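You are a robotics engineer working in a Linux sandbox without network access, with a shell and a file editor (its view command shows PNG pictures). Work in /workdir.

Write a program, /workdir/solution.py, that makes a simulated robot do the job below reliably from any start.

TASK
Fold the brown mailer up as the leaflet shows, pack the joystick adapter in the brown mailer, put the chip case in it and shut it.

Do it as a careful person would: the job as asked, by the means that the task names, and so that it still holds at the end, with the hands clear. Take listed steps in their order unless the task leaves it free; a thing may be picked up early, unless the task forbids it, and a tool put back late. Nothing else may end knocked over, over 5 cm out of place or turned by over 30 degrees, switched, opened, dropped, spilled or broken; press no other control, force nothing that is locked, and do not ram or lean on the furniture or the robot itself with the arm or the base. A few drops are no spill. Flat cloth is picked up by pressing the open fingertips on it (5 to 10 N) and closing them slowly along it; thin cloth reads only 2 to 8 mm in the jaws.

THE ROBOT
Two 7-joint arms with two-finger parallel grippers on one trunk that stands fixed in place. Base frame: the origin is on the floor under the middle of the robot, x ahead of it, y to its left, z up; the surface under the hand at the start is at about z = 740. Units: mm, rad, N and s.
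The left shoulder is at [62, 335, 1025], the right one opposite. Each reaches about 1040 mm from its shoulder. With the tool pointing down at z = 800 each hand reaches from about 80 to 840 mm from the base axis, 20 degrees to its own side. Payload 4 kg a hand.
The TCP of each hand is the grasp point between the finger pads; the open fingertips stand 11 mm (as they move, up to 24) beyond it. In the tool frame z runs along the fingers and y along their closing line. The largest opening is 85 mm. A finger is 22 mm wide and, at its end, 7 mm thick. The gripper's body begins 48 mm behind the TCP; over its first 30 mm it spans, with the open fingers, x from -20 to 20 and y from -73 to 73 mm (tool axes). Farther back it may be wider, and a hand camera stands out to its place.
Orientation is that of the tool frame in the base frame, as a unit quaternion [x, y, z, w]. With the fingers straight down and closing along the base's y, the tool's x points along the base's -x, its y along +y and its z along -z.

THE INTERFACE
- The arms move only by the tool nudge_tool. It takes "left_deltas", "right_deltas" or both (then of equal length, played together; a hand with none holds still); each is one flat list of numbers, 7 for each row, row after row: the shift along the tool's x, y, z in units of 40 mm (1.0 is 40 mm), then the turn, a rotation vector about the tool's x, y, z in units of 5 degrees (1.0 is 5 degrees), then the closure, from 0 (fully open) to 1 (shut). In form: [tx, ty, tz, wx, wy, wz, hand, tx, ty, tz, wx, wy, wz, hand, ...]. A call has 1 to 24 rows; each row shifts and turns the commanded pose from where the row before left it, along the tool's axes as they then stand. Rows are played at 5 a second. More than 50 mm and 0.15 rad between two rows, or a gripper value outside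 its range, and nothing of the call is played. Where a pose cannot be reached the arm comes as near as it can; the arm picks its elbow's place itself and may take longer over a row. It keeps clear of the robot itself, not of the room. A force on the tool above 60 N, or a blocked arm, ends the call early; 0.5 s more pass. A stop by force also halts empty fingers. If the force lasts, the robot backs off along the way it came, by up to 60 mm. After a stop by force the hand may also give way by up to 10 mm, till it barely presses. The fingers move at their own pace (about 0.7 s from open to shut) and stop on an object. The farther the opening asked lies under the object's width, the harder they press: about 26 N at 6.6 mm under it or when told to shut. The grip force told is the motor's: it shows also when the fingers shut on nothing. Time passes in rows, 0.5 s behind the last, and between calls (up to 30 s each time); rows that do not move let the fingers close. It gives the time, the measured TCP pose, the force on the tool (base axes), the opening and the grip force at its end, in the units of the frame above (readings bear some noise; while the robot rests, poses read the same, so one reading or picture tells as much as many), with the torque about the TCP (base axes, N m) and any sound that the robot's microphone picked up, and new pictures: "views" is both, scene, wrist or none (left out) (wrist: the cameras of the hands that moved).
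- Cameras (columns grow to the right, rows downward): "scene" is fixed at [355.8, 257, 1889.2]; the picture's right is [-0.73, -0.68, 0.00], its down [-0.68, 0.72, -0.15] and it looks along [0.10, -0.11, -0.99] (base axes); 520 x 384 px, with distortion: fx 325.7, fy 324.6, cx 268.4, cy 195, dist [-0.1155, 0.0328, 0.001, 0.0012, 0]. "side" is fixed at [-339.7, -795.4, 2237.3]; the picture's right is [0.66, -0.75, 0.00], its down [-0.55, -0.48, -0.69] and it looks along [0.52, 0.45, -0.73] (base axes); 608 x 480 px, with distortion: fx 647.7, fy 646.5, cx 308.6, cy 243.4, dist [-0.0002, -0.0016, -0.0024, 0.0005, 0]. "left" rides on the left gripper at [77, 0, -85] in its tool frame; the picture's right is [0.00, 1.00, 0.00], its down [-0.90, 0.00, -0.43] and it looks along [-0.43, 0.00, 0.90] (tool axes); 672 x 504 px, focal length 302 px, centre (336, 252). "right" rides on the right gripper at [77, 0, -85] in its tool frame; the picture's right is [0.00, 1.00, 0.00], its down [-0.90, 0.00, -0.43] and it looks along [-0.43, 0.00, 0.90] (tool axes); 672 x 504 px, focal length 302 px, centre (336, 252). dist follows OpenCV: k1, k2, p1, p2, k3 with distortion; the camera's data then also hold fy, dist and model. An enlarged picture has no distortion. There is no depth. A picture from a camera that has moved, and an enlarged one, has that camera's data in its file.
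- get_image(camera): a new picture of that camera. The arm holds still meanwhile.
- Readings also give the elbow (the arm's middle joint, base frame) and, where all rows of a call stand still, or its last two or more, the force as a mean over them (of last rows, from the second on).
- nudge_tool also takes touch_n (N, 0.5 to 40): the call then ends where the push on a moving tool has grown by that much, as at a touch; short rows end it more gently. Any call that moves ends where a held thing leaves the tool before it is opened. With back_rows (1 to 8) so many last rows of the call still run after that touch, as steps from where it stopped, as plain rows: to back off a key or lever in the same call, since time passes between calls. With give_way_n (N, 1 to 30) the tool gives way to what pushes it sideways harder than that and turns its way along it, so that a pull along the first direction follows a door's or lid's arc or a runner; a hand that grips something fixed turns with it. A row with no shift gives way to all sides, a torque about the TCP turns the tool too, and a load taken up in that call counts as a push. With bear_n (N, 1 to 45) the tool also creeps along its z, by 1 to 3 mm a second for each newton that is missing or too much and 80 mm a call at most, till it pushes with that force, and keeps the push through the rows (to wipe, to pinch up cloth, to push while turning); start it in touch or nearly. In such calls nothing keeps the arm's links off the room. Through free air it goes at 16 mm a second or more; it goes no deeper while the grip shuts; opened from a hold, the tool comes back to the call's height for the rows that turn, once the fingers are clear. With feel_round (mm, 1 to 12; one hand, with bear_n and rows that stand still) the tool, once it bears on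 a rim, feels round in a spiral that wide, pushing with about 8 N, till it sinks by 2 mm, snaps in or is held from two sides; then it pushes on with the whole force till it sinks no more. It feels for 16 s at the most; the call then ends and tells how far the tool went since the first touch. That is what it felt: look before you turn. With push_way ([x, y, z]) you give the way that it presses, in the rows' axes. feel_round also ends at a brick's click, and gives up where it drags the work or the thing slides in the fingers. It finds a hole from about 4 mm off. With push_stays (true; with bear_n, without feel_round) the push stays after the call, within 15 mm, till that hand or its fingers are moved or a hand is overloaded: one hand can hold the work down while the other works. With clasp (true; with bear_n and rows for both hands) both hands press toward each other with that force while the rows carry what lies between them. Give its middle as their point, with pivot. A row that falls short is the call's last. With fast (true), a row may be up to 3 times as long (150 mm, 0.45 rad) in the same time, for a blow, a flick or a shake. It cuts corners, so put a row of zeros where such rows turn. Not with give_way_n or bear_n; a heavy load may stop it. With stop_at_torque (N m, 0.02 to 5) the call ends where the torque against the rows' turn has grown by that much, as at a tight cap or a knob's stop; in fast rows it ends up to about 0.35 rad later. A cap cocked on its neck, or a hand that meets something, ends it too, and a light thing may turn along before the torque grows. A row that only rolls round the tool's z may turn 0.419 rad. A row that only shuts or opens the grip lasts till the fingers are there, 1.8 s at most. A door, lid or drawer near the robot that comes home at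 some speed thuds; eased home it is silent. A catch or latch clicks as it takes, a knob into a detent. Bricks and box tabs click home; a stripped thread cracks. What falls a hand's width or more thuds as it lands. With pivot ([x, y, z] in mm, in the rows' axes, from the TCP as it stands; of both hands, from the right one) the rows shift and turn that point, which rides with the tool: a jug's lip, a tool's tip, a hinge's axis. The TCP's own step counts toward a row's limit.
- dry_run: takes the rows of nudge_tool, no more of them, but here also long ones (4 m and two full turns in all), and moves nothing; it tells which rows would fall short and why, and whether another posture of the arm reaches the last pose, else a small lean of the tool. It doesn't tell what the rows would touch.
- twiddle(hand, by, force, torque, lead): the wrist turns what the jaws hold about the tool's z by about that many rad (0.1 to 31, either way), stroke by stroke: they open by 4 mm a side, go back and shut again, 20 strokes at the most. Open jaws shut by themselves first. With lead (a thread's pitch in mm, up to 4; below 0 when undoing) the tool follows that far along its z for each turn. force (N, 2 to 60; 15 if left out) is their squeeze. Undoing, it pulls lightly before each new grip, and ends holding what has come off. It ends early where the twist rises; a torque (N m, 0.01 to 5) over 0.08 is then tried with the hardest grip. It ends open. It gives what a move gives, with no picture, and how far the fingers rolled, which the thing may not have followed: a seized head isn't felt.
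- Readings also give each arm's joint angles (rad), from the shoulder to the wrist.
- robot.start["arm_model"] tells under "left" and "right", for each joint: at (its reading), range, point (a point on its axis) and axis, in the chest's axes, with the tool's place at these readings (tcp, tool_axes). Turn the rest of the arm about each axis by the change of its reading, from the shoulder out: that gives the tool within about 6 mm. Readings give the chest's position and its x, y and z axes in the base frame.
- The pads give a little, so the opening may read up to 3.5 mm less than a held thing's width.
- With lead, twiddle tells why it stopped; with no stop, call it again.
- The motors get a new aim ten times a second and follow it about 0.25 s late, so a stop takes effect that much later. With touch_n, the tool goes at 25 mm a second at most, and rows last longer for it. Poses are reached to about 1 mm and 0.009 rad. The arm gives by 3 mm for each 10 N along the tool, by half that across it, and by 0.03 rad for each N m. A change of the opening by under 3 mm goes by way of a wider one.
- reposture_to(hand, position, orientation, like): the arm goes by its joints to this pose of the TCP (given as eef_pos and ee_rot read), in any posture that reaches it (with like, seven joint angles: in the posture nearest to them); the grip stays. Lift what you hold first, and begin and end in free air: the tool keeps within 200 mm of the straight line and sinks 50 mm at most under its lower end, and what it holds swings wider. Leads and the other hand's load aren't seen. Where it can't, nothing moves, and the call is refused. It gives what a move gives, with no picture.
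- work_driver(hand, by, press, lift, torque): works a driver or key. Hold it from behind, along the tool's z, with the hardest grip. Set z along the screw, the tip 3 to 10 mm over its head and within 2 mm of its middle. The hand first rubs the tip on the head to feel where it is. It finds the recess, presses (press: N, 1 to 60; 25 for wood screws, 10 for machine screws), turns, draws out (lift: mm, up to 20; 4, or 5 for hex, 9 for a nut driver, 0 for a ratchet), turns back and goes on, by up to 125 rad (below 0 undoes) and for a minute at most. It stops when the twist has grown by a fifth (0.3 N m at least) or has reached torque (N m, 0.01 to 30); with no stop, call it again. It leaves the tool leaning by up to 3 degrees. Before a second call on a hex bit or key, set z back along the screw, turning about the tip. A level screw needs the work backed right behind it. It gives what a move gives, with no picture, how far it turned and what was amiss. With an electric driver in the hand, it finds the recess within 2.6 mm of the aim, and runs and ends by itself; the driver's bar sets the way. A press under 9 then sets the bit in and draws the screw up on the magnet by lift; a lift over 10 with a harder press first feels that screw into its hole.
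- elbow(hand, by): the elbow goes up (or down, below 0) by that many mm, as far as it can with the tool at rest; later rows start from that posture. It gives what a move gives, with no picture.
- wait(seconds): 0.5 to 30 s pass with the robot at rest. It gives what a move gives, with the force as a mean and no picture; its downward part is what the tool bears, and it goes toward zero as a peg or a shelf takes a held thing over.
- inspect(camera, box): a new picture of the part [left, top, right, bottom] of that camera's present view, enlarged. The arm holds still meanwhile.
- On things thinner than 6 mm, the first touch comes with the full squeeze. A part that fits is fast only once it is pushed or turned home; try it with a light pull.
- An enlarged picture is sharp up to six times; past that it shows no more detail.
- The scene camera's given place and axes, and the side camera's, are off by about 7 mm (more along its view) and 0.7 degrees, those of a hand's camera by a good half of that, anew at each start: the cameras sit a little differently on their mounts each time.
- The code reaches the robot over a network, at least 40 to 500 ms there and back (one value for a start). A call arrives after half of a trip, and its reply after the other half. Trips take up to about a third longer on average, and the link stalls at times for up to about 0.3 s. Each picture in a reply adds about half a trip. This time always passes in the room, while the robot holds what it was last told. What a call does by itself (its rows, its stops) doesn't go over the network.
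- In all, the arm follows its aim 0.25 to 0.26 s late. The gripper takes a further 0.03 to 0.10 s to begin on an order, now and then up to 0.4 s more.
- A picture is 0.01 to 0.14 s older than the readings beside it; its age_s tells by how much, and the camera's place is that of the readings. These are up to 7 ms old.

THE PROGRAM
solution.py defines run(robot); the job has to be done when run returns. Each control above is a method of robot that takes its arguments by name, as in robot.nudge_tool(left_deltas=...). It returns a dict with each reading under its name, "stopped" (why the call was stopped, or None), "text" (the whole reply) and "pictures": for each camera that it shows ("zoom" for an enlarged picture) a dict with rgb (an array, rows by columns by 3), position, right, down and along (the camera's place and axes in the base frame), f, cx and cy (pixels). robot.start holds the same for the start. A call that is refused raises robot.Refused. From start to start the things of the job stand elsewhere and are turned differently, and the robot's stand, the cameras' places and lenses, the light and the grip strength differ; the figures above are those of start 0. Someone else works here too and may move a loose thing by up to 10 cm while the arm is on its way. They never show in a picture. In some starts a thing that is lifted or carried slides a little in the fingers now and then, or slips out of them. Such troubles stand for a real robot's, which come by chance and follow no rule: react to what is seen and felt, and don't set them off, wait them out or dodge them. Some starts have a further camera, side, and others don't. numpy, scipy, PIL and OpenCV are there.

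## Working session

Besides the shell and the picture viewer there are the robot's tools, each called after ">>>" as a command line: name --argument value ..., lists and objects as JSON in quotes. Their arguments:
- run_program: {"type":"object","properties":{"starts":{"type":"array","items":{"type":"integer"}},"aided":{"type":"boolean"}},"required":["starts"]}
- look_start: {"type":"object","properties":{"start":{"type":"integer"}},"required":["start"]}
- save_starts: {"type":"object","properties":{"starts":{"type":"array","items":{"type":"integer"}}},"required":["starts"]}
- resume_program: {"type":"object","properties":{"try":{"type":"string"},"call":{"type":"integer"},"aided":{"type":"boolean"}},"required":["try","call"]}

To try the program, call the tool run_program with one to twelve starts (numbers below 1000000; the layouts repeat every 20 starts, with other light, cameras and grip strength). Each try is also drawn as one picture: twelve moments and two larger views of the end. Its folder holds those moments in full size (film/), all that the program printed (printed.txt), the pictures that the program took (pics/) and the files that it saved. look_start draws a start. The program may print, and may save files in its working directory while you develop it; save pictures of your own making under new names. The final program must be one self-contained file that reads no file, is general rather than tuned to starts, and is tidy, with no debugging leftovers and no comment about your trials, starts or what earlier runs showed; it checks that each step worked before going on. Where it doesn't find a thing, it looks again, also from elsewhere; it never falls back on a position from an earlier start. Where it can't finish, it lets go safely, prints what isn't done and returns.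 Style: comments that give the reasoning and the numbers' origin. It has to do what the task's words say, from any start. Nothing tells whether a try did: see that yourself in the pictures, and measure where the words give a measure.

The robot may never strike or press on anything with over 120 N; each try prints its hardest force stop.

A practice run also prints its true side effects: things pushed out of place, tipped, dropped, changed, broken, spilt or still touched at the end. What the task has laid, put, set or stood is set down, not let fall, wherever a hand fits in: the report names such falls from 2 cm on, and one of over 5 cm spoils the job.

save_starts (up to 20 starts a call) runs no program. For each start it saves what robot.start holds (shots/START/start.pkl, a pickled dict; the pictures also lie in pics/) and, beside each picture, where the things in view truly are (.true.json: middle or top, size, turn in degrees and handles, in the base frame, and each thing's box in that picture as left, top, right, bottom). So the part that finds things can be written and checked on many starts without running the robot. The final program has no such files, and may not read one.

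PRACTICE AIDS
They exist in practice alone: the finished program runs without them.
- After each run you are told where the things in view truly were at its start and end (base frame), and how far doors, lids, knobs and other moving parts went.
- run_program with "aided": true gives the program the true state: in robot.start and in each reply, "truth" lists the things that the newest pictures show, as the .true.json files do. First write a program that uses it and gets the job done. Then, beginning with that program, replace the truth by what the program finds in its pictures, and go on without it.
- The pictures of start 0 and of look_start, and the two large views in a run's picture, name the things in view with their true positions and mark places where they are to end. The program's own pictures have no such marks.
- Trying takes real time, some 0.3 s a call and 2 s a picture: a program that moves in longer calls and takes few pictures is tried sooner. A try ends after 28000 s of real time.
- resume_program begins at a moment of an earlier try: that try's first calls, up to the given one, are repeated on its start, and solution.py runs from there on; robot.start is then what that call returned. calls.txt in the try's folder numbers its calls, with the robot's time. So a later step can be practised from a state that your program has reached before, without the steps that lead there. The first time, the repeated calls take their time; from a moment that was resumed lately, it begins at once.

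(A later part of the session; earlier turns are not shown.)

```bash
cd /workdir; cat src/90_job.py; cat dev/mk.sh; cat dev/resume.py; ls dev
```

```text
# ---------------------------------------------------------------- the job
class Job:
    """The steps of the job. Each starts from what was last seen, and returns whether it is seen to be done."""

    def __init__(self, robot):
        self.arms = Arms(robot)
        self.eyes = Eyes(self.arms)
        self.box = self.edge = None
        self.places, self.sides = {}, {}       # for each item, where it was last seen and which hand packs it
        self.holder = None                     # the side of the hand that pinches the front wall
        self.unsure = []                       # hinges that were worked on since the last look
        self.rooms = {}                        # on each side, a spot to put an item aside
        self.attempt = 0

    def steps(self):
        return [('find the blank and the things to pack', self.survey),
                ('clear the work place', self.clear_place),
                ('bring the blank to the work place', self.bring_blank),
                ('fold up the back wall', self.back_wall),
                ('fold up the front wall', self.front_wall),
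                ('fold in the left ears', lambda: self.ears(1, -60)),
                ('fold in the right ears', lambda: self.ears(-1, -10)),
                ('stand the back wall upright', self.square_up),
                ('roll and lock the right side wall', lambda: self.side_wall(-1, -10)),
                ('roll and lock the left side wall', lambda: self.side_wall(1, -130)),
                ('pack the joystick adapter', lambda: self.pack(ADAPTER)),
                ('pack the chip case', lambda: self.pack(CHIP_CASE)),
                ('fold the tuck flap', self.tuck_flap),
                ('fold in the left wing', lambda: self.wing(1, -130)),
                ('fold in the right wing', lambda: self.wing(-1, -10)),
                ('shut the lid', self.lid)]

    def carry_out(self, step):
        for attempt in range(4):
            self.attempt = attempt
            try:
                if step():
                    return
            except Setback as setback:
                print('Trying again:', setback)
                self.let_everything_go()
                self.seek_mailer()
        raise Trouble('it did not work in four tries')

    def let_everything_go(self):
        """The holder goes last, so that the box stays put while the other hand backs out."""
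        for side in sorted(HAND_OF, key=lambda side: side == self.holder):
            hand = HAND_OF[side]
            if holds_item(self.arms, hand) and self.edge:
                now = self.arms.aim[hand]
                set_down(self.arms, hand, ROOM, vec(*now.tip[:2], 0), now.axes)
            self.arms.withdraw(hand)
        self.holder = None

    # ---- looking
    def survey(self):
        start = [self.eyes.picture(*shown) for shown in self.arms.robot.start['pictures'].items() if shown[0] != 'side']
        # The left hand may start so near the wall that its camera has no room to swing round.
        now = self.arms.aim['left']
        self.arms.travel({'left': [now.shifted(vec(0, min(260 - now.tip[1], 0), 0))]})
        for pictures in chain([start], self.eyes.look_around()):
            self.box = self.box or self.eyes.find_blank(pictures)
            self.edge = self.edge or find_edge(pictures)
            for item in (ADAPTER, CHIP_CASE):
                self.places[item] = self.places.get(item) or self.edge and find_item(pictures, item, self.edge)
            if self.box and all(self.places.values()):
                self.sides = dict(zip(sorted(self.places, key=lambda item: self.places[item].y), (-1, 1)))
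                self.rooms = {side: find_room(pictures, side, self.edge) for side in HAND_OF}
                return True
        raise Trouble('not all of them are to be seen')

    def expect(self, folds):
        self.box, self.unsure = self.box.folded(folds), self.unsure + list(folds)

    def see(self, pictures):
        box = find_mailer(pictures, self.box, self.unsure, 100)
        if box is None:
            raise Setback('the mailer is not as it should be')
        self.box, self.unsure = box, []

    def seek_mailer(self):
        for pictures in self.eyes.look_around():
            box = find_mailer(pictures, self.box, self.unsure, 200) if self.box else None
            if box:
                self.box, self.unsure = box, []
                return
        raise Trouble('the mailer is not to be seen')

    def watch(self, side):
        """Looks at the box from two heights at one end."""
        hand = HAND_OF[side]
        self.arms.go(hand, rest_pose(self.box, side), 100)
        pictures = self.eyes.pictures(hand)
        self.arms.travel({hand: [high_pose(self.box, side)]})
        pictures += self.eyes.pictures(hand)
        self.arms.travel({hand: [rest_pose(self.box, side)]})
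        self.see(pictures)

    def watch_front(self):
        """Looks at the long walls from two places before the front."""
        pictures = []
        for spot, camera in (((-110, -170, 210), 215), ((-12, -150, 170), 180)):
            self.arms.go('left', self.box.pose(spot, attitude(camera, -90, 15), OPEN), 50)
            pictures += self.eyes.pictures('left')
        self.see(pictures)

    def seek_item(self, item):
        """Looks from where the hand is, then from higher up, then from the lookouts. An item
        that has slipped may lie on its side; at last a glimpse of a part of it will do."""
        side = self.sides[item]
        hand, seen = HAND_OF[side], []

        def views():
            yield self.eyes.pictures(hand)
            now = self.arms.aim[hand]
            self.arms.travel({hand: [now.shifted(max(TABLE + 190 - now.tip[2], 20) * UP, 70)]})
            yield self.eyes.pictures(hand, 'scene')
            yield from self.eyes.look_around([side])

        for pictures in views():
            seen += pictures
            place = find_item(pictures, item, self.edge) or find_item(pictures[:1], item.on_its_side(), self.edge, 7)
            if place:
                break
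        self.places[item] = place or find_item(seen, item, self.edge, 30)
        if not self.places[item]:
            raise Trouble('the %s is not to be seen' % item.name)
        return self.places[item]

    # ---- handling
    def release(self):
        if self.holder:
            let_go(self.arms, self.box, self.holder)
        self.holder = None

    def present(self, side, y):
        """The other hand takes the front wall and brings the box to `y`, for this side's hand to
        work on. The farther that hand has to lean out, the farther the box moves away from it."""
        arms, goal = self.arms, end_place(self.edge, y)
        if self.holder == -side and pinches_card(arms, -side) and self.box.near(goal, 7, 2.5):
            return
        for _ in range(3):
            self.release()
            clear = end_place(self.edge, side * max(side * self.box.y, side * y))
            arms.go(HAND_OF[side], rest_pose(clear, side), 100)
            take_wall(arms, self.box, -side)
            self.holder = -side
            if not (pinches_card(arms, -side) and carry(arms, self.box, -side, goal)):
                break
            self.box = self.box.at(goal)
            self.watch(side)
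            if self.box.near(goal, 7, 2.5):            # else the wall has slid in the jaws
                arms.set_elbow(HAND_OF[side], 50 + 20 * side)
                return
        raise Setback('the front wall is not held')

    def is_inside(self, item):
        return (abs(self.box.into(self.places[item].origin)[:2]) < (80, 52)).all()

    def pick_up(self, item):
        """Looks once more from just above the item, since someone may have moved it meanwhile."""
        arms, hand = self.arms, HAND_OF[self.sides[item]]
        for _ in range(8):
            aim = self.places[item]
            hover = holding(ROOM, vec(aim.x, aim.y, 45), item_axes(hand, aim), 70)
            arms.go(hand, hover, 120 if np.linalg.norm(hover.tip - arms.aim[hand].tip) > 60 else 0)
            place = self.seek_item(item)
            off = Rotation.from_matrix(arms.aim[hand].axes.T @ item_axes(hand, place)).as_rotvec(degrees=True)
            if (np.linalg.norm(arms.aim[hand].tip - hover.tip) > 10 or not place.near(aim, 25)
                    or np.hypot(*off[:2]) > 15 or abs(wrap(2 * off[2])) > 40):
                continue
            if np.linalg.norm(way_in(hand, place)) > 1:
                self.places[item] = draw_in(arms, hand, item, place)
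            elif grasp(arms, hand, place):
                return
        raise Trouble('the %s cannot be picked up' % item.name)

    # ---- the steps
    def clear_place(self):
        for item, side in self.sides.items():
            if side * self.places[item].y < (250 if side > 0 else 335):
                self.pick_up(item)
                if not put_aside(self.arms, side, self.rooms[side]):
                    self.arms.withdraw(HAND_OF[side])
                self.seek_item(item)
                if side * self.places[item].y < 335:
                    return False
        return True

    def bring_blank(self):
        """Ends with two looks from each hand at the whole blank, which fix their cameras' mounts to a millimetre."""
        for _ in range(8):
            self.box = slide_blank(self.arms, self.eyes, self.box, self.edge)
            pictures = self.eyes.pictures(*HANDS)
            self.see(pictures)
            if self.box.near(work_place(self.edge), 20, 4):
                break
        else:
            return False
        for camera, height in ((40, 190), (-110, 250)):
            views = {hand: ROOM.pose((self.box.x, self.box.y - 50 + side * 165, height), attitude(side * camera), OPEN)
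                     for side, hand in HAND_OF.items()}
            self.arms.travel({hand: self.arms.transit(hand, view, 150) for hand, view in views.items()})
            pictures += self.eyes.pictures(*HANDS)
        self.box, share = fit_mailer(pictures, self.box, mounts=self.eyes.mounts)
        return share > 0.7

    def back_wall(self):
        box = self.box
        # An ear's foot rests on the side wall's panel, which bends it back.
        self.expect({'back': 90})
        self.box = self.box.folded({'lid': -10, 'tuck': 8, ('ear', 1, 1): -26, ('ear', -1, 1): -26})
        raise_lid(self.arms, box)
        crease_back_wall(self.arms, box)
        self.watch_front()
        return self.box.folds['back'] > 70

    def front_wall(self):
        box = self.box
        self.expect({'front': 90})
        self.box = self.box.folded({('ear', 1, -1): -18, ('ear', -1, -1): -18})
        fold_front_wall(self.arms, box)
        self.watch_front()
        return self.box.folds['front'] > 75

    def ears(self, side, y):
        self.present(side, y)
        ears = [('ear', side, end) for end in (1, -1)]
        for ear in ears:
            if self.box.folds[ear] < 60:
                self.expect({ear: 88})
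                fold_ear(self.arms, self.box, side, ear[2])
        self.watch(side)
        return all(self.box.folds[ear] >= 60 for ear in ears)

    def square_up(self):
        if self.box.folds['back'] < 85:
            self.present(-1, -10)
            right_back_wall(self.arms, self.box, -1, 5 * self.attempt)
            self.expect({'back': 90})
            self.watch(-1)
        return self.box.folds['back'] > 83

    def side_wall(self, side, y):
        self.present(side, y)
        arms, box = self.arms, self.box
        self.expect({('outer', side): 90, ('top', side): 82, ('inner', side): 98})
        if box.folds['outer', side] < 25:
            raise_side(arms, box, side)
        if box.folds['outer', side] < 75:
            roll_side(arms, box, side)
        else:
            arms.go(HAND_OF[side], end_pose(box, side, (82, 95), -4, 40, 0), 100)
        clicked = lock_side(arms, box, side)
        self.watch(side)
        # Unlocked, it would spring open; so one that stands after a second squeeze holds too.
        return self.box.folds['outer', side] >= 75 and (clicked or self.attempt > 0)

    def pack(self, item):
        side = self.sides[item]
        self.release()
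        if not self.is_inside(item):
            self.pick_up(item)
            if lay_in(self.arms, self.box, side):
                self.places[item] = Frame(*self.box.out((side * 30, 2, 0))[:2], self.box.yaw)
            else:
                self.arms.withdraw(HAND_OF[side])
                self.seek_item(item)
        packed = self.is_inside(item)
        self.watch(side)
        return packed

    def tuck_flap(self):
        self.present(1, -130)
        box = self.box
        self.expect({'tuck': 57})
        crease_tuck(self.arms, box)
        self.watch(1)
        return self.box.folds['tuck'] > 40

    def wing(self, side, y):
        self.present(side, y)
        self.expect({('wing', side): 88})
        crease_wing(self.arms, self.box, side)
        self.watch(side)
        return self.box.folds['wing', side] > 72

    def lid(self):
        self.release()
        self.watch(-1)
        box = self.box
        self.expect({'lid': 90, 'tuck': 90})
        shut_lid(self.arms, box, -1)
        self.arms.go('left', rest_pose(box, 1), 100)
        self.watch(-1)
        return elevation_of(self.box) < 6


def run(robot):
    job = Job(robot)
    steps = job.steps()
    try:
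        while steps:
            job.carry_out(steps[0][1])
            del steps[0]
        print('The mailer is folded, packed and shut.')
    except (Trouble, Setback, robot.Refused) as trouble:
        print('Stopped: %s. Not done: %s.' % (trouble, '; '.join(name for name, _ in steps)))
        with suppress(Setback, robot.Refused):
            job.let_everything_go()
#!/bin/sh
# usage: dev/mk.sh  < run-function   -> solution.py = src + dbg + stdin
cd /workdir; cat src/*.py dev/dbg.py dev/edges.py dev/stage0.py > solution.py; cat >> solution.py; python3 -m py_compile solution.py
# usage: python3 dev/resume.py RUNDIR STEP [LAST] [offset] < extra  -> builds solution.py, prints the call number
import sys,subprocess
d,k=sys.argv[1],sys.argv[2]; last=sys.argv[3] if len(sys.argv)>3 else 99
l=[l for l in open(f'/workdir/runs/{d}/states.txt') if l.split()[0]==k][0].split(' ',2)
subprocess.run(['sh','dev/mk.sh'],input=f'Dbg.state={l[2]}Dbg.first={k}; Dbg.last={last}; Dbg.n={l[1]}\n'+sys.stdin.read(),text=True,cwd='/workdir'); print('call',l[1])
base0.py
base1.py
dbg.py
edges.py
geo.py
ik.py
last.sh
looks.py
mk.sh
mont.py
resume.py
smoke.py
stage0.py
vis.py
```

```bash
cd /workdir; cat dev/dbg.py dev/stage0.py; cat dev/vis.py dev/looks.py dev/mont.py; ls runs/047_start4 | head -50; ls runs/047_start4/film runs/047_start4/pics | head -80
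```

```text
# ---- dev helpers
np.set_printoptions(precision=1,suppress=True,linewidth=200)
class Dbg: frame=ROOM; n=0; T={}; joints=False; quiet=False; both=False
def short(n): return ''.join(w[0] for w in n.split()[2:]) if n.startswith('brown mailer ') else n[:4]
def note_truth(r,show=True):
    T=r.get('truth') or []
    o=[]
    for t in T:
        Dbg.T[t['name']]=t
        if t['name']=='brown mailer': o.append(f" M{Dbg.frame.into(t['centre'])} y{wrap(t['yaw']-Dbg.frame.yaw):.1f} t{t['tilt']}")
        if 'now' in t and abs(t['now'])>0.9:
            k=short(t['name']); k={'brown mailer left lid wing':'lW','brown mailer right lid wing':'rW'}.get(t['name'],k)
            o.append(k+f"={t['now']:.0f}")
    if show and T and not Dbg.quiet: print('    T',' '.join(sorted(o)))
class Spy:
    def __init__(s,r): s.r=r; s.start=dict(r.start); s.start.setdefault('arm_model',ARM_MODEL); s.Refused=r.Refused; note_truth(r.start,False)
    def __getattr__(s,k):
        def f(**kw):
            r=getattr(s.r,k)(**kw); Dbg.n+=1
            if k in('get_image','inspect'): note_truth(r,False)
            if k=='reposture_to': print(f'#{Dbg.n} ~elbow',r['left_elbow'][1],r['right_elbow'][1],r['stopped'] or '')
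            return r
        return f
_move=Arms.move; _wait=Arms.wait
import sys
def who():
    f=sys._getframe(3)
    if f.f_code.co_name=='travel':
        f=f.f_back
        if f.f_code.co_name=='go': f=f.f_back
        return '~'+f.f_code.co_name[:11]
    return f.f_code.co_name[:11]
def _report(a,hands,paths=None):
    F=Dbg.frame
    if Dbg.quiet and not a.reply['stopped']: return
    for h in hands:
        p=a.pose(h); s=''
        if paths:
            g=paths[h][-1]; s=f'd{(p.tip-g.tip)@F.axes} e{np.degrees(Rotation.from_matrix(p.axes.T@g.axes).magnitude()):.0f}'
        q=np.array(a.reply[h+'_joint angles']); lim=np.array([3.05,2.2,3.05,2.53,3.05,2.04,3.05]); near=[f'J{i+1}={q[i]:.2f}' for i in range(7) if abs(q[i])>lim[i]-0.2 or (i==3 and q[i]<0.3)]
        print(f"#{Dbg.n} {who()} {a.reply['time_s']:.0f}s {h[0]} {F.into(p.tip)} {s} F{a.force(h)@F.axes} w{p.width:.1f}",*near,f"ey{a.reply[h+'_elbow'][1]:.0f}",(' '.join(f'{x:.2f}' for x in q) if Dbg.joints else ''),(a.reply['stopped'] or '')[8:100],a.reply.get('heard',''))
def move(a,paths,step=40,**kw):
    try: return _move(a,paths,step,**kw)
    finally: _report(a,list(paths),paths)
def wait(a,t): _wait(a,t); _report(a,HANDS)
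Arms.move=move; Arms.wait=wait
def peek(a,cam='side'):
    return a.robot.get_image(camera=cam)
def true_frame(a,cam='scene',name='brown mailer'):
    Dbg.T.pop(name,None)
    for c in (cam,'side','left','right'):
        peek(a,c)
        if name in Dbg.T: break
    t=Dbg.T[name]; f=Frame(t['centre'][0],t['centre'][1],t['yaw'])
    if name=='brown mailer': Dbg.frame=f
    return f
def variant(a,opts):
    t=Dbg.T['brown mailer']['centre']; L=list(EDGES); k=min(range(20),key=lambda i:np.hypot(L[i][0]-t[0],L[i][1]-t[1]))
    v=opts.get(k,list(opts.values())[0]); print('variant',v); return v
def quiet(q): Dbg.quiet=q
ARM_MODEL={'left': {'at': [0.59481, 0.55536, 1.00932, 1.44374, -0.47037, 1.39871, -2.71626], 'range': [[-3.05433, 3.05433], [-2.19911, 2.19911], [-3.05433, 3.05433], [0.03491, 2.53073], [-3.05433, 3.05433], [-2.04204, 2.04204], [-3.05433, 3.05433]], 'point': [[60.0, 330.0, -128.4], [63.0, 334.5, 0.0], [158.5, 277.6, 178.8], [252.2, 210.0, 354.7], [441.2, 289.4, 316.3], [536.3, 332.3, 298.2], [536.5, 332.1, 130.7]], 'axis': [[0.0, 0.0, -1.0], [0.5603, 0.8283, 0.0], [0.4367, -0.2954, 0.8497], [-0.2974, 0.844, 0.4463], [0.8975, 0.4065, -0.1707], [-0.4126, 0.9109, -0.0002], [0.0006, 0.0, -1.0]], 'slides': [False, False, False, False, False, False, False], 'tcp': [536.6, 332.1, -11.3], 'tool_axes': [[-1.0, 0.0, -0.0006], [0.0, 1.0, 0.0], [0.0006, 0.0, -1.0]]}, 'right': {'at': [0.19321, 0.59498, -0.48398, 1.19398, 0.26721, 1.41354, 2.49512], 'range': [[-3.05433, 3.05433], [-2.19911, 2.19911], [-3.05433, 3.05433], [0.03491, 2.53073], [-3.05433, 3.05433], [-2.04204, 2.04204], [-3.05433, 3.05433]], 'point': [[60.0, -330.0, -128.4], [61.0, -335.3, 0.0], [178.0, -318.9, 174.2], [290.2, -291.2, 350.1], [451.0, -162.1, 319.1], [534.4, -98.9, 302.5], [534.4, -98.8, 135.1]],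 'axis': [[0.0, 0.0, 1.0], [-0.192, 0.9814, 0.0], [-0.5501, -0.1076, -0.8281], [-0.548, 0.7948, 0.2608], [-0.7883, -0.595, 0.1566], [-0.6024, 0.7982, -0.0001], [-0.0001, 0.0, 1.0]], 'slides': [False, False, False, False, False, False, False], 'tcp': [534.4, -98.8, -7.0], 'tool_axes': [[-1.0, 0.0, -0.0001], [0.0, 1.0, 0.0], [0.0001, 0.0, -1.0]]}}
_log=open('log.txt','w',buffering=1); say=print
def print(*a,**k): say(*a,**k,file=_log)
import pickle,time,traceback
def true_name(k):
    if isinstance(k,str): return 'brown mailer '+{'back':'back wall','front':'front wall','lid':'lid','tuck':'tuck flap'}[k]
    return 'brown mailer '+('right ' if k[1]>0 else 'left ')+({'outer':'outer wall','top':'wall top','inner':'inner wall','wing':'lid wing'}.get(k[0]) or ('back ear' if k[2]>0 else 'front ear'))
def tag(k): return k[:2] if isinstance(k,str) else k[0][0]+''.join('+' if x>0 else '-' for x in k[1:])
Dbg.looks=0; Dbg.save=True; Dbg.share=0
_picture=Eyes.picture
def picture(e,camera,data=None):
    data=data or e.arms.robot.get_image(camera=camera)['pictures'][camera]
    p=_picture(e,camera,data); k=e.arms.reply
    p.keep=dict(camera=camera,data=data,mount=e.mounts.get(camera,np.zeros(6)),grippers={h:(k[h+'_eef_pos'],k[h+'_ee_rot'],k[h+'_width']) for h in HANDS})
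    return p
Eyes.picture=picture
def store(kind,pictures,**extra):
    Dbg.looks+=1
    if Dbg.save: pickle.dump(dict(tag=kind,views=[dict(p.keep,data=dict(p.keep['data'],rgb=cv2.imencode('.png',p.keep['data']['rgb'])[1])) for p in pictures],truth=dict(Dbg.T),**extra),open(f'look_{Dbg.looks:02d}_{kind}.pkl','wb'))
_find_mailer=find_mailer; _fit=fit_mailer; _find_item=find_item
def fit_mailer(*a,**k):
    b,g=_fit(*a,**k); b.share=g
    if k.get('mounts'): print('  mounts',{c:m for c,m in k['mounts'].items()},f'{g:.2f}',against(b))
    return b,g
def against(b):
    t=Dbg.T.get('brown mailer')
    return f"err{Frame(*t['centre'][:2],t['yaw']).into(b.origin)[:2]} {wrap(b.yaw-t['yaw']):.1f}" if t else ''
def find_mailer(pictures,box,unsure=(),span=0):
    t=time.process_time(); b=_find_mailer(pictures,box,unsure,span)
    store('box',pictures,prior=(box.x,box.y,box.yaw),folds=dict(box.folds),unsure=list(unsure),span=span)
    if b is None: print(f'@{Dbg.looks} NO MAILER')
    else:
        Dbg.frame=b; T=lambda k:Dbg.T.get(true_name(k),{}).get('now')
        print(f'@{Dbg.looks} {b.x:.0f},{b.y:.0f},{b.yaw:.1f} s{b.share:.2f} cpu{time.process_time()-t:.1f}',against(b),' '.join(f"{tag(k)}={v:.0f}"+(f'/{T(k):.0f}' if T(k) is not None else '') for k,v in b.folds.items() if k in unsure or isinstance(k,str) or (T(k) is not None and abs(T(k)-v)>8)))
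    Dbg.T={k:v for k,v in Dbg.T.items() if 'mailer' not in k}
    return b
def find_item(pictures,item,edge,tolerance=12):
    f=_find_item(pictures,item,edge,tolerance); t=Dbg.T.get(item.name)
    if tolerance==12: store('item',pictures,name=item.name,edge=edge)
    print(f'@{Dbg.looks} {item.name[:4]} tol{tolerance}',f and f'{f.x:.0f},{f.y:.0f},{f.yaw:.0f}',t and (t['centre'],t['yaw'],t['tilt']))
    return f
ITEMS={'a':ADAPTER,'c':CHIP_CASE}
def state(j):
    r=lambda x:round(float(x),2); F=lambda f:(r(f.x),r(f.y),r(f.yaw))
    return dict(box=F(j.box),folds={k:r(v) for k,v in j.box.folds.items()},edge=r(j.edge),holder=j.holder,mounts={c:[r(x) for x in m] for c,m in j.eyes.mounts.items()},
      places={k:F(j.places[i]) for k,i in ITEMS.items()},rooms={s:F(f) for s,f in j.rooms.items()},widths={h:r(j.arms.aim[h].width) for h in HANDS})
_carry_out=Job.carry_out; _steps=Job.steps; _init=Job.__init__
Dbg.state=None; Dbg.first=0; Dbg.last=99; Dbg.only=None
def init(j,robot):
    _init(j,Spy(robot)); S=Dbg.state
    if S:
        j.box=Mailer(*S['box'],S['folds']); j.edge=S['edge']; j.holder=S['holder']; j.eyes.mounts={c:np.array(m) for c,m in S['mounts'].items()}; Dbg.frame=j.box
        j.places={ITEMS[k]:Frame(*f) for k,f in S['places'].items()}; j.sides={ADAPTER:1,CHIP_CASE:-1}; j.rooms={s:Frame(*f) for s,f in S['rooms'].items()}
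        for h,w in S['widths'].items(): j.arms.resync(h,w)
def steps(j):
    def wrapped(k,name,step):
        def f():
            if k and not j.attempt: open('states.txt','a').write(f'{k} {Dbg.n} {state(j)}\n')
            print(f'== {k} {name} try {j.attempt} #{Dbg.n} {j.arms.reply["time_s"]:.0f}s')
            if j.attempt: say(f'retry {k} {name}')
            return step()
        return name,f
    return [wrapped(k,*s) for k,s in enumerate(_steps(j)) if Dbg.first<=k<=Dbg.last]
Job.__init__=init; Job.steps=steps
def print(*a,**k):
    say(*a,**k,file=_log)
    if a and str(a[0]).startswith(('Stopped','Trying','The mailer')): say(*a)
import sys,json,time; sys.path.insert(0,'/workdir/dev')
from looks import *
for _f in sorted(glob.glob('/workdir/src/*.py')): exec(compile(open(_f).read(),_f,'exec'))
np.set_printoptions(precision=1,suppress=True,linewidth=200)
def true_name(k):
    if isinstance(k,str): return 'brown mailer '+{'back':'back wall','front':'front wall','lid':'lid','tuck':'tuck flap'}[k]
    return 'brown mailer '+('right ' if k[1]>0 else 'left ')+({'outer':'outer wall','top':'wall top','inner':'inner wall','wing':'lid wing'}.get(k[0]) or ('back ear' if k[2]>0 else 'front ear'))
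def hand_pose(tcp,rot,w):
    A=Rotation.from_quat(rot).as_matrix(); w=min(max(w,0),85); return Pose(np.array(tcp)+A[:,2]*tip_reach(w),A,w)
def pics(d):
    G=d.get('grippers') or {h:(p['tcp'],p['rot'],p['width']) for h,p in d['pics'].items()}
    G={h:hand_pose(*g) for h,g in G.items()}; o=[]
    for h,p in d['pics'].items(): q=Picture(h,p,G); q.rgb=p['rgb']; o.append(q)
    return o
def truth(d,base=None):
    t=d['truth']['brown mailer']; F=dict(d.get('folds',{}))
    for k in list(PANELS)[1:]:
        if true_name(k) in d['truth']: F[k]=d['truth'][true_name(k)]['now']
    return Mailer(*t['centre'][:2],t['yaw'],F)
def show(p,box,reach=6):
    im=p.rgb.copy(); im[~p.shown]=im[~p.shown]//2+np.array([0,0,60],np.uint8)
    pts=np.concatenate([l for l,_ in box.rims()]).reshape(-1,3)
    m=p.cover([l for l,_ in box.rims()]).astype(np.uint8); c,_=cv2.findContours(m,cv2.RETR_LIST,cv2.CHAIN_APPROX_NONE); cv2.drawContours(im,c,-1,(255,0,0),1)
    i,o,q,n=p.outline(box,reach)
    for x in q: cv2.circle(im,(int(round(x[0])),int(round(x[1]))),1,(0,255,0),-1)
    return im
def shot(n):
    s=pickle.load(open(f'/workdir/shots/{n}/start.pkl','rb'))
    T={t['name']:t for f in glob.glob(f'/workdir/shots/{n}/pics/*.true.json') for t in json.load(open(f))['things']}
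    return dict(pics=s['pictures'],truth=T,grippers={h:(s[h+'_eef_pos'],s[h+'_ee_rot'],s[h+'_width']) for h in HANDS})
def fake(pose,others={},hand='left'):
    A=pose.axes; d=dict(position=pose.tcp+A@vec(77,0,-85),right=A@vec(0,1,0),down=A@vec(-.903,0,-.4295),along=A@vec(-.4295,0,.903),f=302.3,cx=336,cy=252,rgb=np.full((504,672,3),170,np.uint8))
    p=Picture(hand,d,{hand:pose,**others}); p.rgb=d['rgb']; return p
def paint(p,box):
    rgb=np.full((504,672,3),(200,196,185),np.uint8); R=box.rims()
    for l,_ in sorted(R,key=lambda r:-np.linalg.norm(r[0].mean((0,1))-p.position)):
        m=p.cover([l]); rgb[m]=(170,140,103); c,_=cv2.findContours(m.astype('u1'),cv2.RETR_LIST,cv2.CHAIN_APPROX_NONE); cv2.drawContours(rgb,c,-1,(150,123,90),1)
    return rgb
def info(pose,box,others,H):
    p=fake(pose,others); rgb=paint(p,box); A=pose.axes
    p=Picture('left',dict(position=p.position,right=p.axes[0],down=p.axes[1],along=p.axes[2],f=302.3,cx=336,cy=252,rgb=rgb),{'left':pose,**others}); p.rgb=rgb
    i,o,q,n=p.outline(box,3)
    f=lambda b:(p.project(np.concatenate([l for l,_ in b.rims()]).reshape(-1,3)[i])*o).sum(1)
    J=[f(Mailer(box.x+1,box.y,box.yaw,box.folds)),f(Mailer(box.x,box.y+1,box.yaw,box.folds)),f(Mailer(box.x,box.y,box.yaw+1,box.folds))]+[f(box.folded({k:box.folds[k]+1})) for k in H]
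    J=(np.array(J)-f(box)).T; C=np.linalg.inv(J.T@J/4+np.diag(1/np.r_[30,30,10,[10]*len(H)]**2.))
    return p,np.sqrt(np.diag(C))
import pickle,glob,cv2,numpy as np
def load(f):
    d=pickle.load(open(f,'rb'))
    for p in d['pics'].values(): p['rgb']=cv2.imdecode(p['rgb'],1)
    d['file']=f
    return d
def looks(pat): return [load(f) for f in sorted(glob.glob(pat))]
def sheet(ims,labels,cols,w,out='tmp/m.png'):
    h=int(w*ims[0].shape[0]/ims[0].shape[1]); rows=-(-len(ims)//cols); S=np.zeros((rows*h,cols*w,3),np.uint8)
    for i,(im,l) in enumerate(zip(ims,labels)):
        t=cv2.resize(im,(w,h),interpolation=cv2.INTER_AREA)[:,:,::-1].copy(); cv2.putText(t,str(l),(3,14),0,0.45,(0,0,255),1)
        S[i//cols*h:(i//cols+1)*h,i%cols*w:(i%cols+1)*w]=t
    cv2.imwrite(out,S)
import sys,cv2,numpy as np,os
def mont(files,out,cols=3,w=520,rot=False,gain=1.0):
    ims=[]
    for f in files:
        im=cv2.imread(f)
        if rot: im=im[::-1,::-1]
        im=cv2.resize(im,(w,int(w*0.75)),interpolation=cv2.INTER_AREA)
        im=np.clip(im*gain,0,255).astype(np.uint8)
        cv2.putText(im,os.path.basename(f)[:-4],(3,14),0,0.45,(0,0,255),1)
        ims.append(im)
    while len(ims)%cols: ims.append(ims[0]*0)
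    cv2.imwrite(out,np.vstack([np.hstack(ims[r:r+cols]) for r in range(0,len(ims),cols)]))
if __name__=='__main__':
    import argparse
    p=argparse.ArgumentParser(); p.add_argument('files',nargs='+'); p.add_argument('-o',default='/workdir/tmp/m.png'); p.add_argument('-c',type=int,default=3); p.add_argument('-w',type=int,default=520); p.add_argument('-r',action='store_true'); p.add_argument('-g',type=float,default=1.0)
    a=p.parse_args(); mont(a.files,a.o,a.c,a.w,a.r,a.g)
calls.txt
film
film.png
log.txt
look_01_item.pkl
look_02_item.pkl
look_03_item.pkl
look_04_item.pkl
look_05_box.pkl
look_06_box.pkl
look_07_box.pkl
look_08_box.pkl
look_09_box.pkl
look_10_box.pkl
look_11_box.pkl
look_12_box.pkl
look_13_box.pkl
look_14_box.pkl
look_15_box.pkl
look_16_box.pkl
look_17_item.pkl
look_18_item.pkl
look_19_box.pkl
look_20_item.pkl
look_21_box.pkl
look_22_box.pkl
look_23_box.pkl
look_24_box.pkl
look_25_box.pkl
look_26_box.pkl
look_27_box.pkl
look_28_box.pkl
look_29_box.pkl
look_30_box.pkl
look_31_box.pkl
look_32_box.pkl
look_33_box.pkl
look_34_box.pkl
pics
printed.txt
solution.py
states.txt
runs/047_start4/film:
00_0s.png
01_36s.png
02_77s.png
03_103s.png
04_138s.png
05_186s.png
06_267s.png
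07_335s.png
08_424s.png
09_529s.png
10_732s.png
11_827s.png

runs/047_start4/pics:
000_left.json
000_left.png
000_right.json
000_right.png
000_scene.json
000_scene.png
000_side.json
000_side.png
004_right.json
004_right.png
011_right.json
011_right.png
024_left.json
024_left.png
025_right.json
025_right.png
030_left.json
030_left.png
031_right.json
031_right.png
036_left.json
036_left.png
037_right.json
037_right.png
043_left.json
043_left.png
044_right.json
044_right.png
077_left.json
077_left.png
079_left.json
079_left.png
102_left.json
102_left.png
104_left.json
104_left.png
112_left.json
112_left.png
114_left.json
114_left.png
127_left.json
127_left.png
129_left.json
129_left.png
139_right.json
139_right.png
141_right.json
141_right.png
153_right.json
153_right.png
155_right.json
155_right.png
161_right.json
161_right.png
163_right.json
163_right.png
181_right.json
181_right.png
183_right.json
183_right.png
192_left.json
192_left.png
194_left.json
194_left.png
214_left.json
```

```bash
cd /workdir; for s in 13 15 0 4 11 7; do echo "######## $s"; grep -E "^(==|Try|Stop)" runs/047_start$s/log.txt | cut -c1-150; done
```

```text
######## 13
== 0 find the blank and the things to pack try 0 #0 0s
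== 1 clear the work place try 0 #1 1s
== 2 bring the blank to the work place try 0 #12 27s
== 3 fold up the back wall try 0 #67 107s
== 4 fold up the front wall try 0 #98 177s
== 5 fold in the left ears try 0 #122 234s
== 6 fold in the right ears try 0 #147 285s
== 7 stand the back wall upright try 0 #171 333s
== 8 roll and lock the right side wall try 0 #178 347s
== 9 roll and lock the left side wall try 0 #197 384s
== 10 pack the joystick adapter try 0 #227 443s
== 11 pack the chip case try 0 #248 485s
== 12 fold the tuck flap try 0 #261 508s
== 13 fold in the left wing try 0 #293 557s
== 14 fold in the right wing try 0 #305 578s
== 15 shut the lid try 0 #325 615s
######## 15
== 0 find the blank and the things to pack try 0 #0 0s
== 1 clear the work place try 0 #1 2s
== 2 bring the blank to the work place try 0 #9 26s
== 3 fold up the back wall try 0 #41 76s
== 4 fold up the front wall try 0 #70 153s
== 5 fold in the left ears try 0 #95 221s
== 6 fold in the right ears try 0 #119 275s
== 7 stand the back wall upright try 0 #143 329s
== 8 roll and lock the right side wall try 0 #150 342s
== 9 roll and lock the left side wall try 0 #173 392s
== 10 pack the joystick adapter try 0 #209 470s
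== 11 pack the chip case try 0 #231 518s
== 12 fold the tuck flap try 0 #244 546s
== 13 fold in the left wing try 0 #276 604s
== 14 fold in the right wing try 0 #288 628s
== 15 shut the lid try 0 #308 675s
######## 0
== 0 find the blank and the things to pack try 0 #0 0s
== 1 clear the work place try 0 #2 3s
== 2 bring the blank to the work place try 0 #11 32s
== 3 fold up the back wall try 0 #54 114s
== 4 fold up the front wall try 0 #82 194s
== 5 fold in the left ears try 0 #106 261s
== 6 fold in the right ears try 0 #130 320s
== 7 stand the back wall upright try 0 #153 374s
== 8 roll and lock the right side wall try 0 #160 389s
== 9 roll and lock the left side wall try 0 #179 433s
== 10 pack the joystick adapter try 0 #212 510s
== 11 pack the chip case try 0 #234 566s
== 12 fold the tuck flap try 0 #247 595s
== 13 fold in the left wing try 0 #279 656s
== 14 fold in the right wing try 0 #291 684s
== 15 shut the lid try 0 #311 734s
== 15 shut the lid try 1 #340 803s
== 15 shut the lid try 2 #369 871s
== 15 shut the lid try 3 #398 935s
Stopped: it did not work in four tries. Not done: shut the lid.
######## 4
== 0 find the blank and the things to pack try 0 #0 0s
== 1 clear the work place try 0 #1 2s
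== 2 bring the blank to the work place try 0 #9 26s
== 3 fold up the back wall try 0 #35 70s
== 4 fold up the front wall try 0 #61 141s
== 5 fold in the left ears try 0 #82 195s
== 6 fold in the right ears try 0 #104 243s
== 7 stand the back wall upright try 0 #127 294s
== 8 roll and lock the right side wall try 0 #134 306s
== 9 roll and lock the left side wall try 0 #152 345s
== 10 pack the joystick adapter try 0 #182 406s
== 11 pack the chip case try 0 #204 452s
== 12 fold the tuck flap try 0 #217 477s
== 13 fold in the left wing try 0 #244 524s
== 14 fold in the right wing try 0 #254 546s
== 15 shut the lid try 0 #275 589s
== 15 shut the lid try 1 #304 650s
== 15 shut the lid try 2 #332 707s
== 15 shut the lid try 3 #358 764s
Stopped: it did not work in four tries. Not done: shut the lid.
######## 11
== 0 find the blank and the things to pack try 0 #0 0s
== 1 clear the work place try 0 #2 3s
== 2 bring the blank to the work place try 0 #11 32s
== 3 fold up the back wall try 0 #43 79s
== 4 fold up the front wall try 0 #73 150s
== 5 fold in the left ears try 0 #97 208s
== 6 fold in the right ears try 0 #121 258s
== 7 stand the back wall upright try 0 #145 307s
== 8 roll and lock the right side wall try 0 #152 320s
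== 9 roll and lock the left side wall try 0 #170 358s
== 10 pack the joystick adapter try 0 #202 424s
== 11 pack the chip case try 0 #226 477s
== 12 fold the tuck flap try 0 #245 511s
== 13 fold in the left wing try 0 #275 559s
== 13 fold in the left wing try 1 #287 583s
== 13 fold in the left wing try 2 #298 606s
== 13 fold in the left wing try 3 #309 631s
Stopped: it did not work in four tries. Not done: fold in the left wing; fold in the right wing; shut the lid.
######## 7
== 0 find the blank and the things to pack try 0 #0 0s
== 1 clear the work place try 0 #3 4s
== 2 bring the blank to the work place try 0 #12 33s
Trying again: the blank is not under the hands
== 2 bring the blank to the work place try 1 #33 58s
Trying again: the blank is not under the hands
== 2 bring the blank to the work place try 2 #49 79s
Trying again: the blank is not under the hands
== 2 bring the blank to the work place try 3 #65 99s
Trying again: the blank is not under the hands
Stopped: it did not work in four tries. Not done: bring the blank to the work place; fold up the back wall; fold up the front wall; fold in the left e
```

```bash
cd /workdir; for s in 13 15 4; do echo "######## $s"; awk '/^== 15 shut the lid try 0/{p=1} /^== 15 shut the lid try 1/{p=0} p' runs/047_start$s/log.txt | grep -E "^(@|#[0-9]+ (shut_lid|press|watch|lid))" | cut -c1-190; done
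```

```text
######## 13
@32 453,-9,90.0 s0.93 cpu0.4 err[0.6 1.6] 0.0 fr=90/90 ba=90 li=-2/-3 tu=54/56
#335 shut_lid 631s l [96.2 -0.8 60.6] d[-0.8 -0.8  5.9] e1 F[ 2.1  1.3 12.8] w51.1 ey113   
#336 press 632s l [96.1 -1.  60.6] d[-0.9 -1.   8. ] e1 F[ 1.7  2.6 14.6] w51.6 ey113   
#337 press 633s l [96.1 -1.1 60.5] d[-0.9 -1.1  9.2] e1 F[ 2.   2.2 17.9] w51.6 ey114   
#339 shut_lid 641s r [-30.6 -24.7 151. ] d[-0.6  0.6  0.1] e0 F[-0.4  0.7  1.3] w85.0 ey-127   
#340 shut_lid 644s r [-30.1 -26.2 105.2] d[-0.1 -3.9  2. ] e1 F[ 0.1 -3.5  3.4] w33.2 ey-240   
#341 shut_lid 646s r [-30.3 -33.2  87.9] d[-0.3 -3.1  2.2] e0 F[-1.  -5.6  3.7] w33.9 ey-231   
#342 shut_lid 650s r [-29.6 -56.6  50.6] d[ 0.4 -0.9  1.1] e0 F[-0.3 -0.1  2.8] w70.4 ey-231   
#343 press 650s r [-29.6 -56.7  50.4] d[ 0.4 -1.   2.6] e0 F[-0.7  0.1  5.3] w70.9 ey-231   
#344 press 652s r [-29.6 -56.7  50.3] d[ 0.4 -1.   3.2] e1 F[-1.   0.2  7.5] w71.2 ey-229   
#345 shut_lid 658s l [96.2 -1.5 60.2]  F[ 1.3  1.7 16.7] w51.6 ey113   
#345 shut_lid 658s r [-29.6 -56.8  50.3]  F[-1.   0.2  7.8] w71.2 ey-229   
#347 shut_lid 660s r [-29.7 -56.1 116.1] d[ 0.3 -0.4 -1. ] e0 F[-0.2 -0.1 -1.4] w69.9 ey-237   
#347 shut_lid 660s l [97.2  0.1 81.3] d[0.2 0.1 0.1] e0 F[-1.1  0.4 -0.1] w50.3 ey121   
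@33 453,-10,89.7 s0.94 cpu1.1 err[1.2 1.6] -0.3 fr=89/89 ba=92 li=84/91 tu=89/88
######## 15
@27 454,-10,90.0 s0.91 cpu0.5 err[0.6 0.7] 0.0 fr=90/90 ba=90 li=-3/-4 tu=54/55
#318 shut_lid 695s l [96.7 -0.1 61.1] d[-0.3 -0.1  6.4] e1 F[ 0.4  1.9 11.6] w51.2 ey112   
#319 press 696s l [96.7 -0.4 61. ] d[-0.3 -0.4  8.8] e1 F[ 1.4  0.4 14.7] w51.7 ey111   
#320 press 698s l [95.8 -0.6 61.1] d[-1.2 -0.6 10.3] e1 F[ 1.2  2.9 20. ] w52.0 ey114   
#322 shut_lid 707s r [-29.2 -25.6 151. ] d[ 0.8 -0.3  0.1] e0 F[-0.5  0.7  1.9] w85.0 ey-141   
#323 shut_lid 711s r [-31.1 -26.5 105.9] d[-1.1 -4.2  2.7] e1 F[-0.6 -4.2  4.1] w33.8 ey-244   
#324 shut_lid 713s r [-31.3 -33.3  86.7] d[-1.3 -3.2  1.1] e1 F[-0.4 -3.3  2.7] w33.8 ey-236   
#325 shut_lid 716s r [-30.5 -57.   50.8] d[-0.5 -1.3  1.4] e0 F[ 0.7 -1.1  2.6] w70.5 ey-236   
#326 press 718s r [-30.5 -57.2  50.5] d[-0.5 -1.5  2.8] e0 F[-0.2 -1.5  6.3] w71.1 ey-237   
#327 shut_lid 724s l [95.9 -1.  60.7]  F[ 1.2  2.3 19.2] w51.5 ey108   
#327 shut_lid 724s r [-30.5 -57.3  50.2]  F[-0.8 -0.7  5.8] w71.1 ey-234   
#329 shut_lid 727s r [-30.7 -55.9 117.3] d[-0.7 -0.1 -0.4] e0 F[ 0.7  0.5 -0.2] w70.0 ey-244   
#329 shut_lid 727s l [97.8  0.3 80.8] d[0.8 0.3 0. ] e0 F[ 0.1  0.5 -0.6] w49.0 ey113   
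@28 455,-11,89.6 s0.91 cpu1.2 err[-0.1  0.4] -0.4 fr=90/89 ba=91 li=86/91 tu=90/88
######## 4
@27 477,-8,90.5 s0.97 cpu0.4 err[0.1 1.6] 0.5 fr=89/90 ba=91 li=-3/-3 tu=55/56
#285 shut_lid 607s l [96.3  0.  61.3] d[-0.7  0.   6.6] e1 F[ 1.3  2.8 13.4] w51.1 ey73   
#286 press 608s l [96.2 -0.3 61.2] d[-0.8 -0.3  8.3] e1 F[ 1.1  3.6 18.2] w51.2 ey75   
#288 shut_lid 618s r [-31.4 -23.6 152.1] d[-1.4  1.8  1.2] e1 F[-0.6  1.9  1.7] w85.0 ey-233   
#290 shut_lid 622s r [-29.4 -24.5 104.3] d[ 0.6 -2.3  1.1] e0 F[-1.5 -2.   3.8] w33.4 ey-283   
#291 shut_lid 624s r [-30.1 -32.1  86.1] d[-0.1 -1.9  0.4] e0 F[-1.4 -3.5  2.3] w33.5 ey-262   
#292 shut_lid 628s r [-29.  -56.5  56.8] d[ 1.  -0.8  7.3] e0 F[-1.1  2.  12. ] w71.6 ey-280   
#293 press 629s r [-29.  -56.5  56.6] d[ 1.  -0.8  5.2] e0 F[-1.   0.4  9.9] w71.1 ey-280   
#294 press 630s r [-29.  -56.4  56.8] d[ 1.  -0.7  4.2] e0 F[-0.9  1.6 10. ] w71.1 ey-280   
#295 press 631s r [-29.  -56.3  56.9] d[ 1.  -0.6  3.1] e0 F[-1.1  1.3  7.8] w71.0 ey-280   
#296 shut_lid 638s l [97.2 -2.4 61.3]  F[ 0.8 -0.5  3.4] w50.3 ey77   
#296 shut_lid 638s r [-29.  -56.3  57. ]  F[-0.9  0.8  7.3] w71.0 ey-279   
#297 shut_lid 639s r [-30.6 -56.8 124.5] d[-0.6 -1.1  0.7] e0 F[ 0.2  1.1 -0.6] w70.1 ey-286   
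#297 shut_lid 639s l [97.1 -1.9 88.4] d[ 0.1 -1.9  5.5] e1 F[-0.2  0.3 -0.9] w50.0 ey79   
@28 470,-10,87.0 s0.96 cpu1.4 err[-0.4  1.5] 0.0 fr=88/90 ba=93 li=52/54 tu=47/46
```

```bash
cd /workdir; ls runs/047_start4/pics | grep png | tail -22 | tr '\n' ' '; python3 dev/mont.py runs/047_start4/film/09*.png runs/047_start4/film/10*.png runs/047_start4/film/11*.png $(ls runs/047_start4/pics/*.png | tail -16 | head -6) -c 3 -w 600
```

```text
291_left.png 293_left.png 303_right.png 305_right.png 313_right.png 315_right.png 320_right.png 322_right.png 344_right.png 346_right.png 349_right.png 351_right.png 374_right.png 376_right.png 379_right.png 381_right.png 401_right.png 403_right.png 406_right.png 408_right.png 429_right.png 431_right.png 
```

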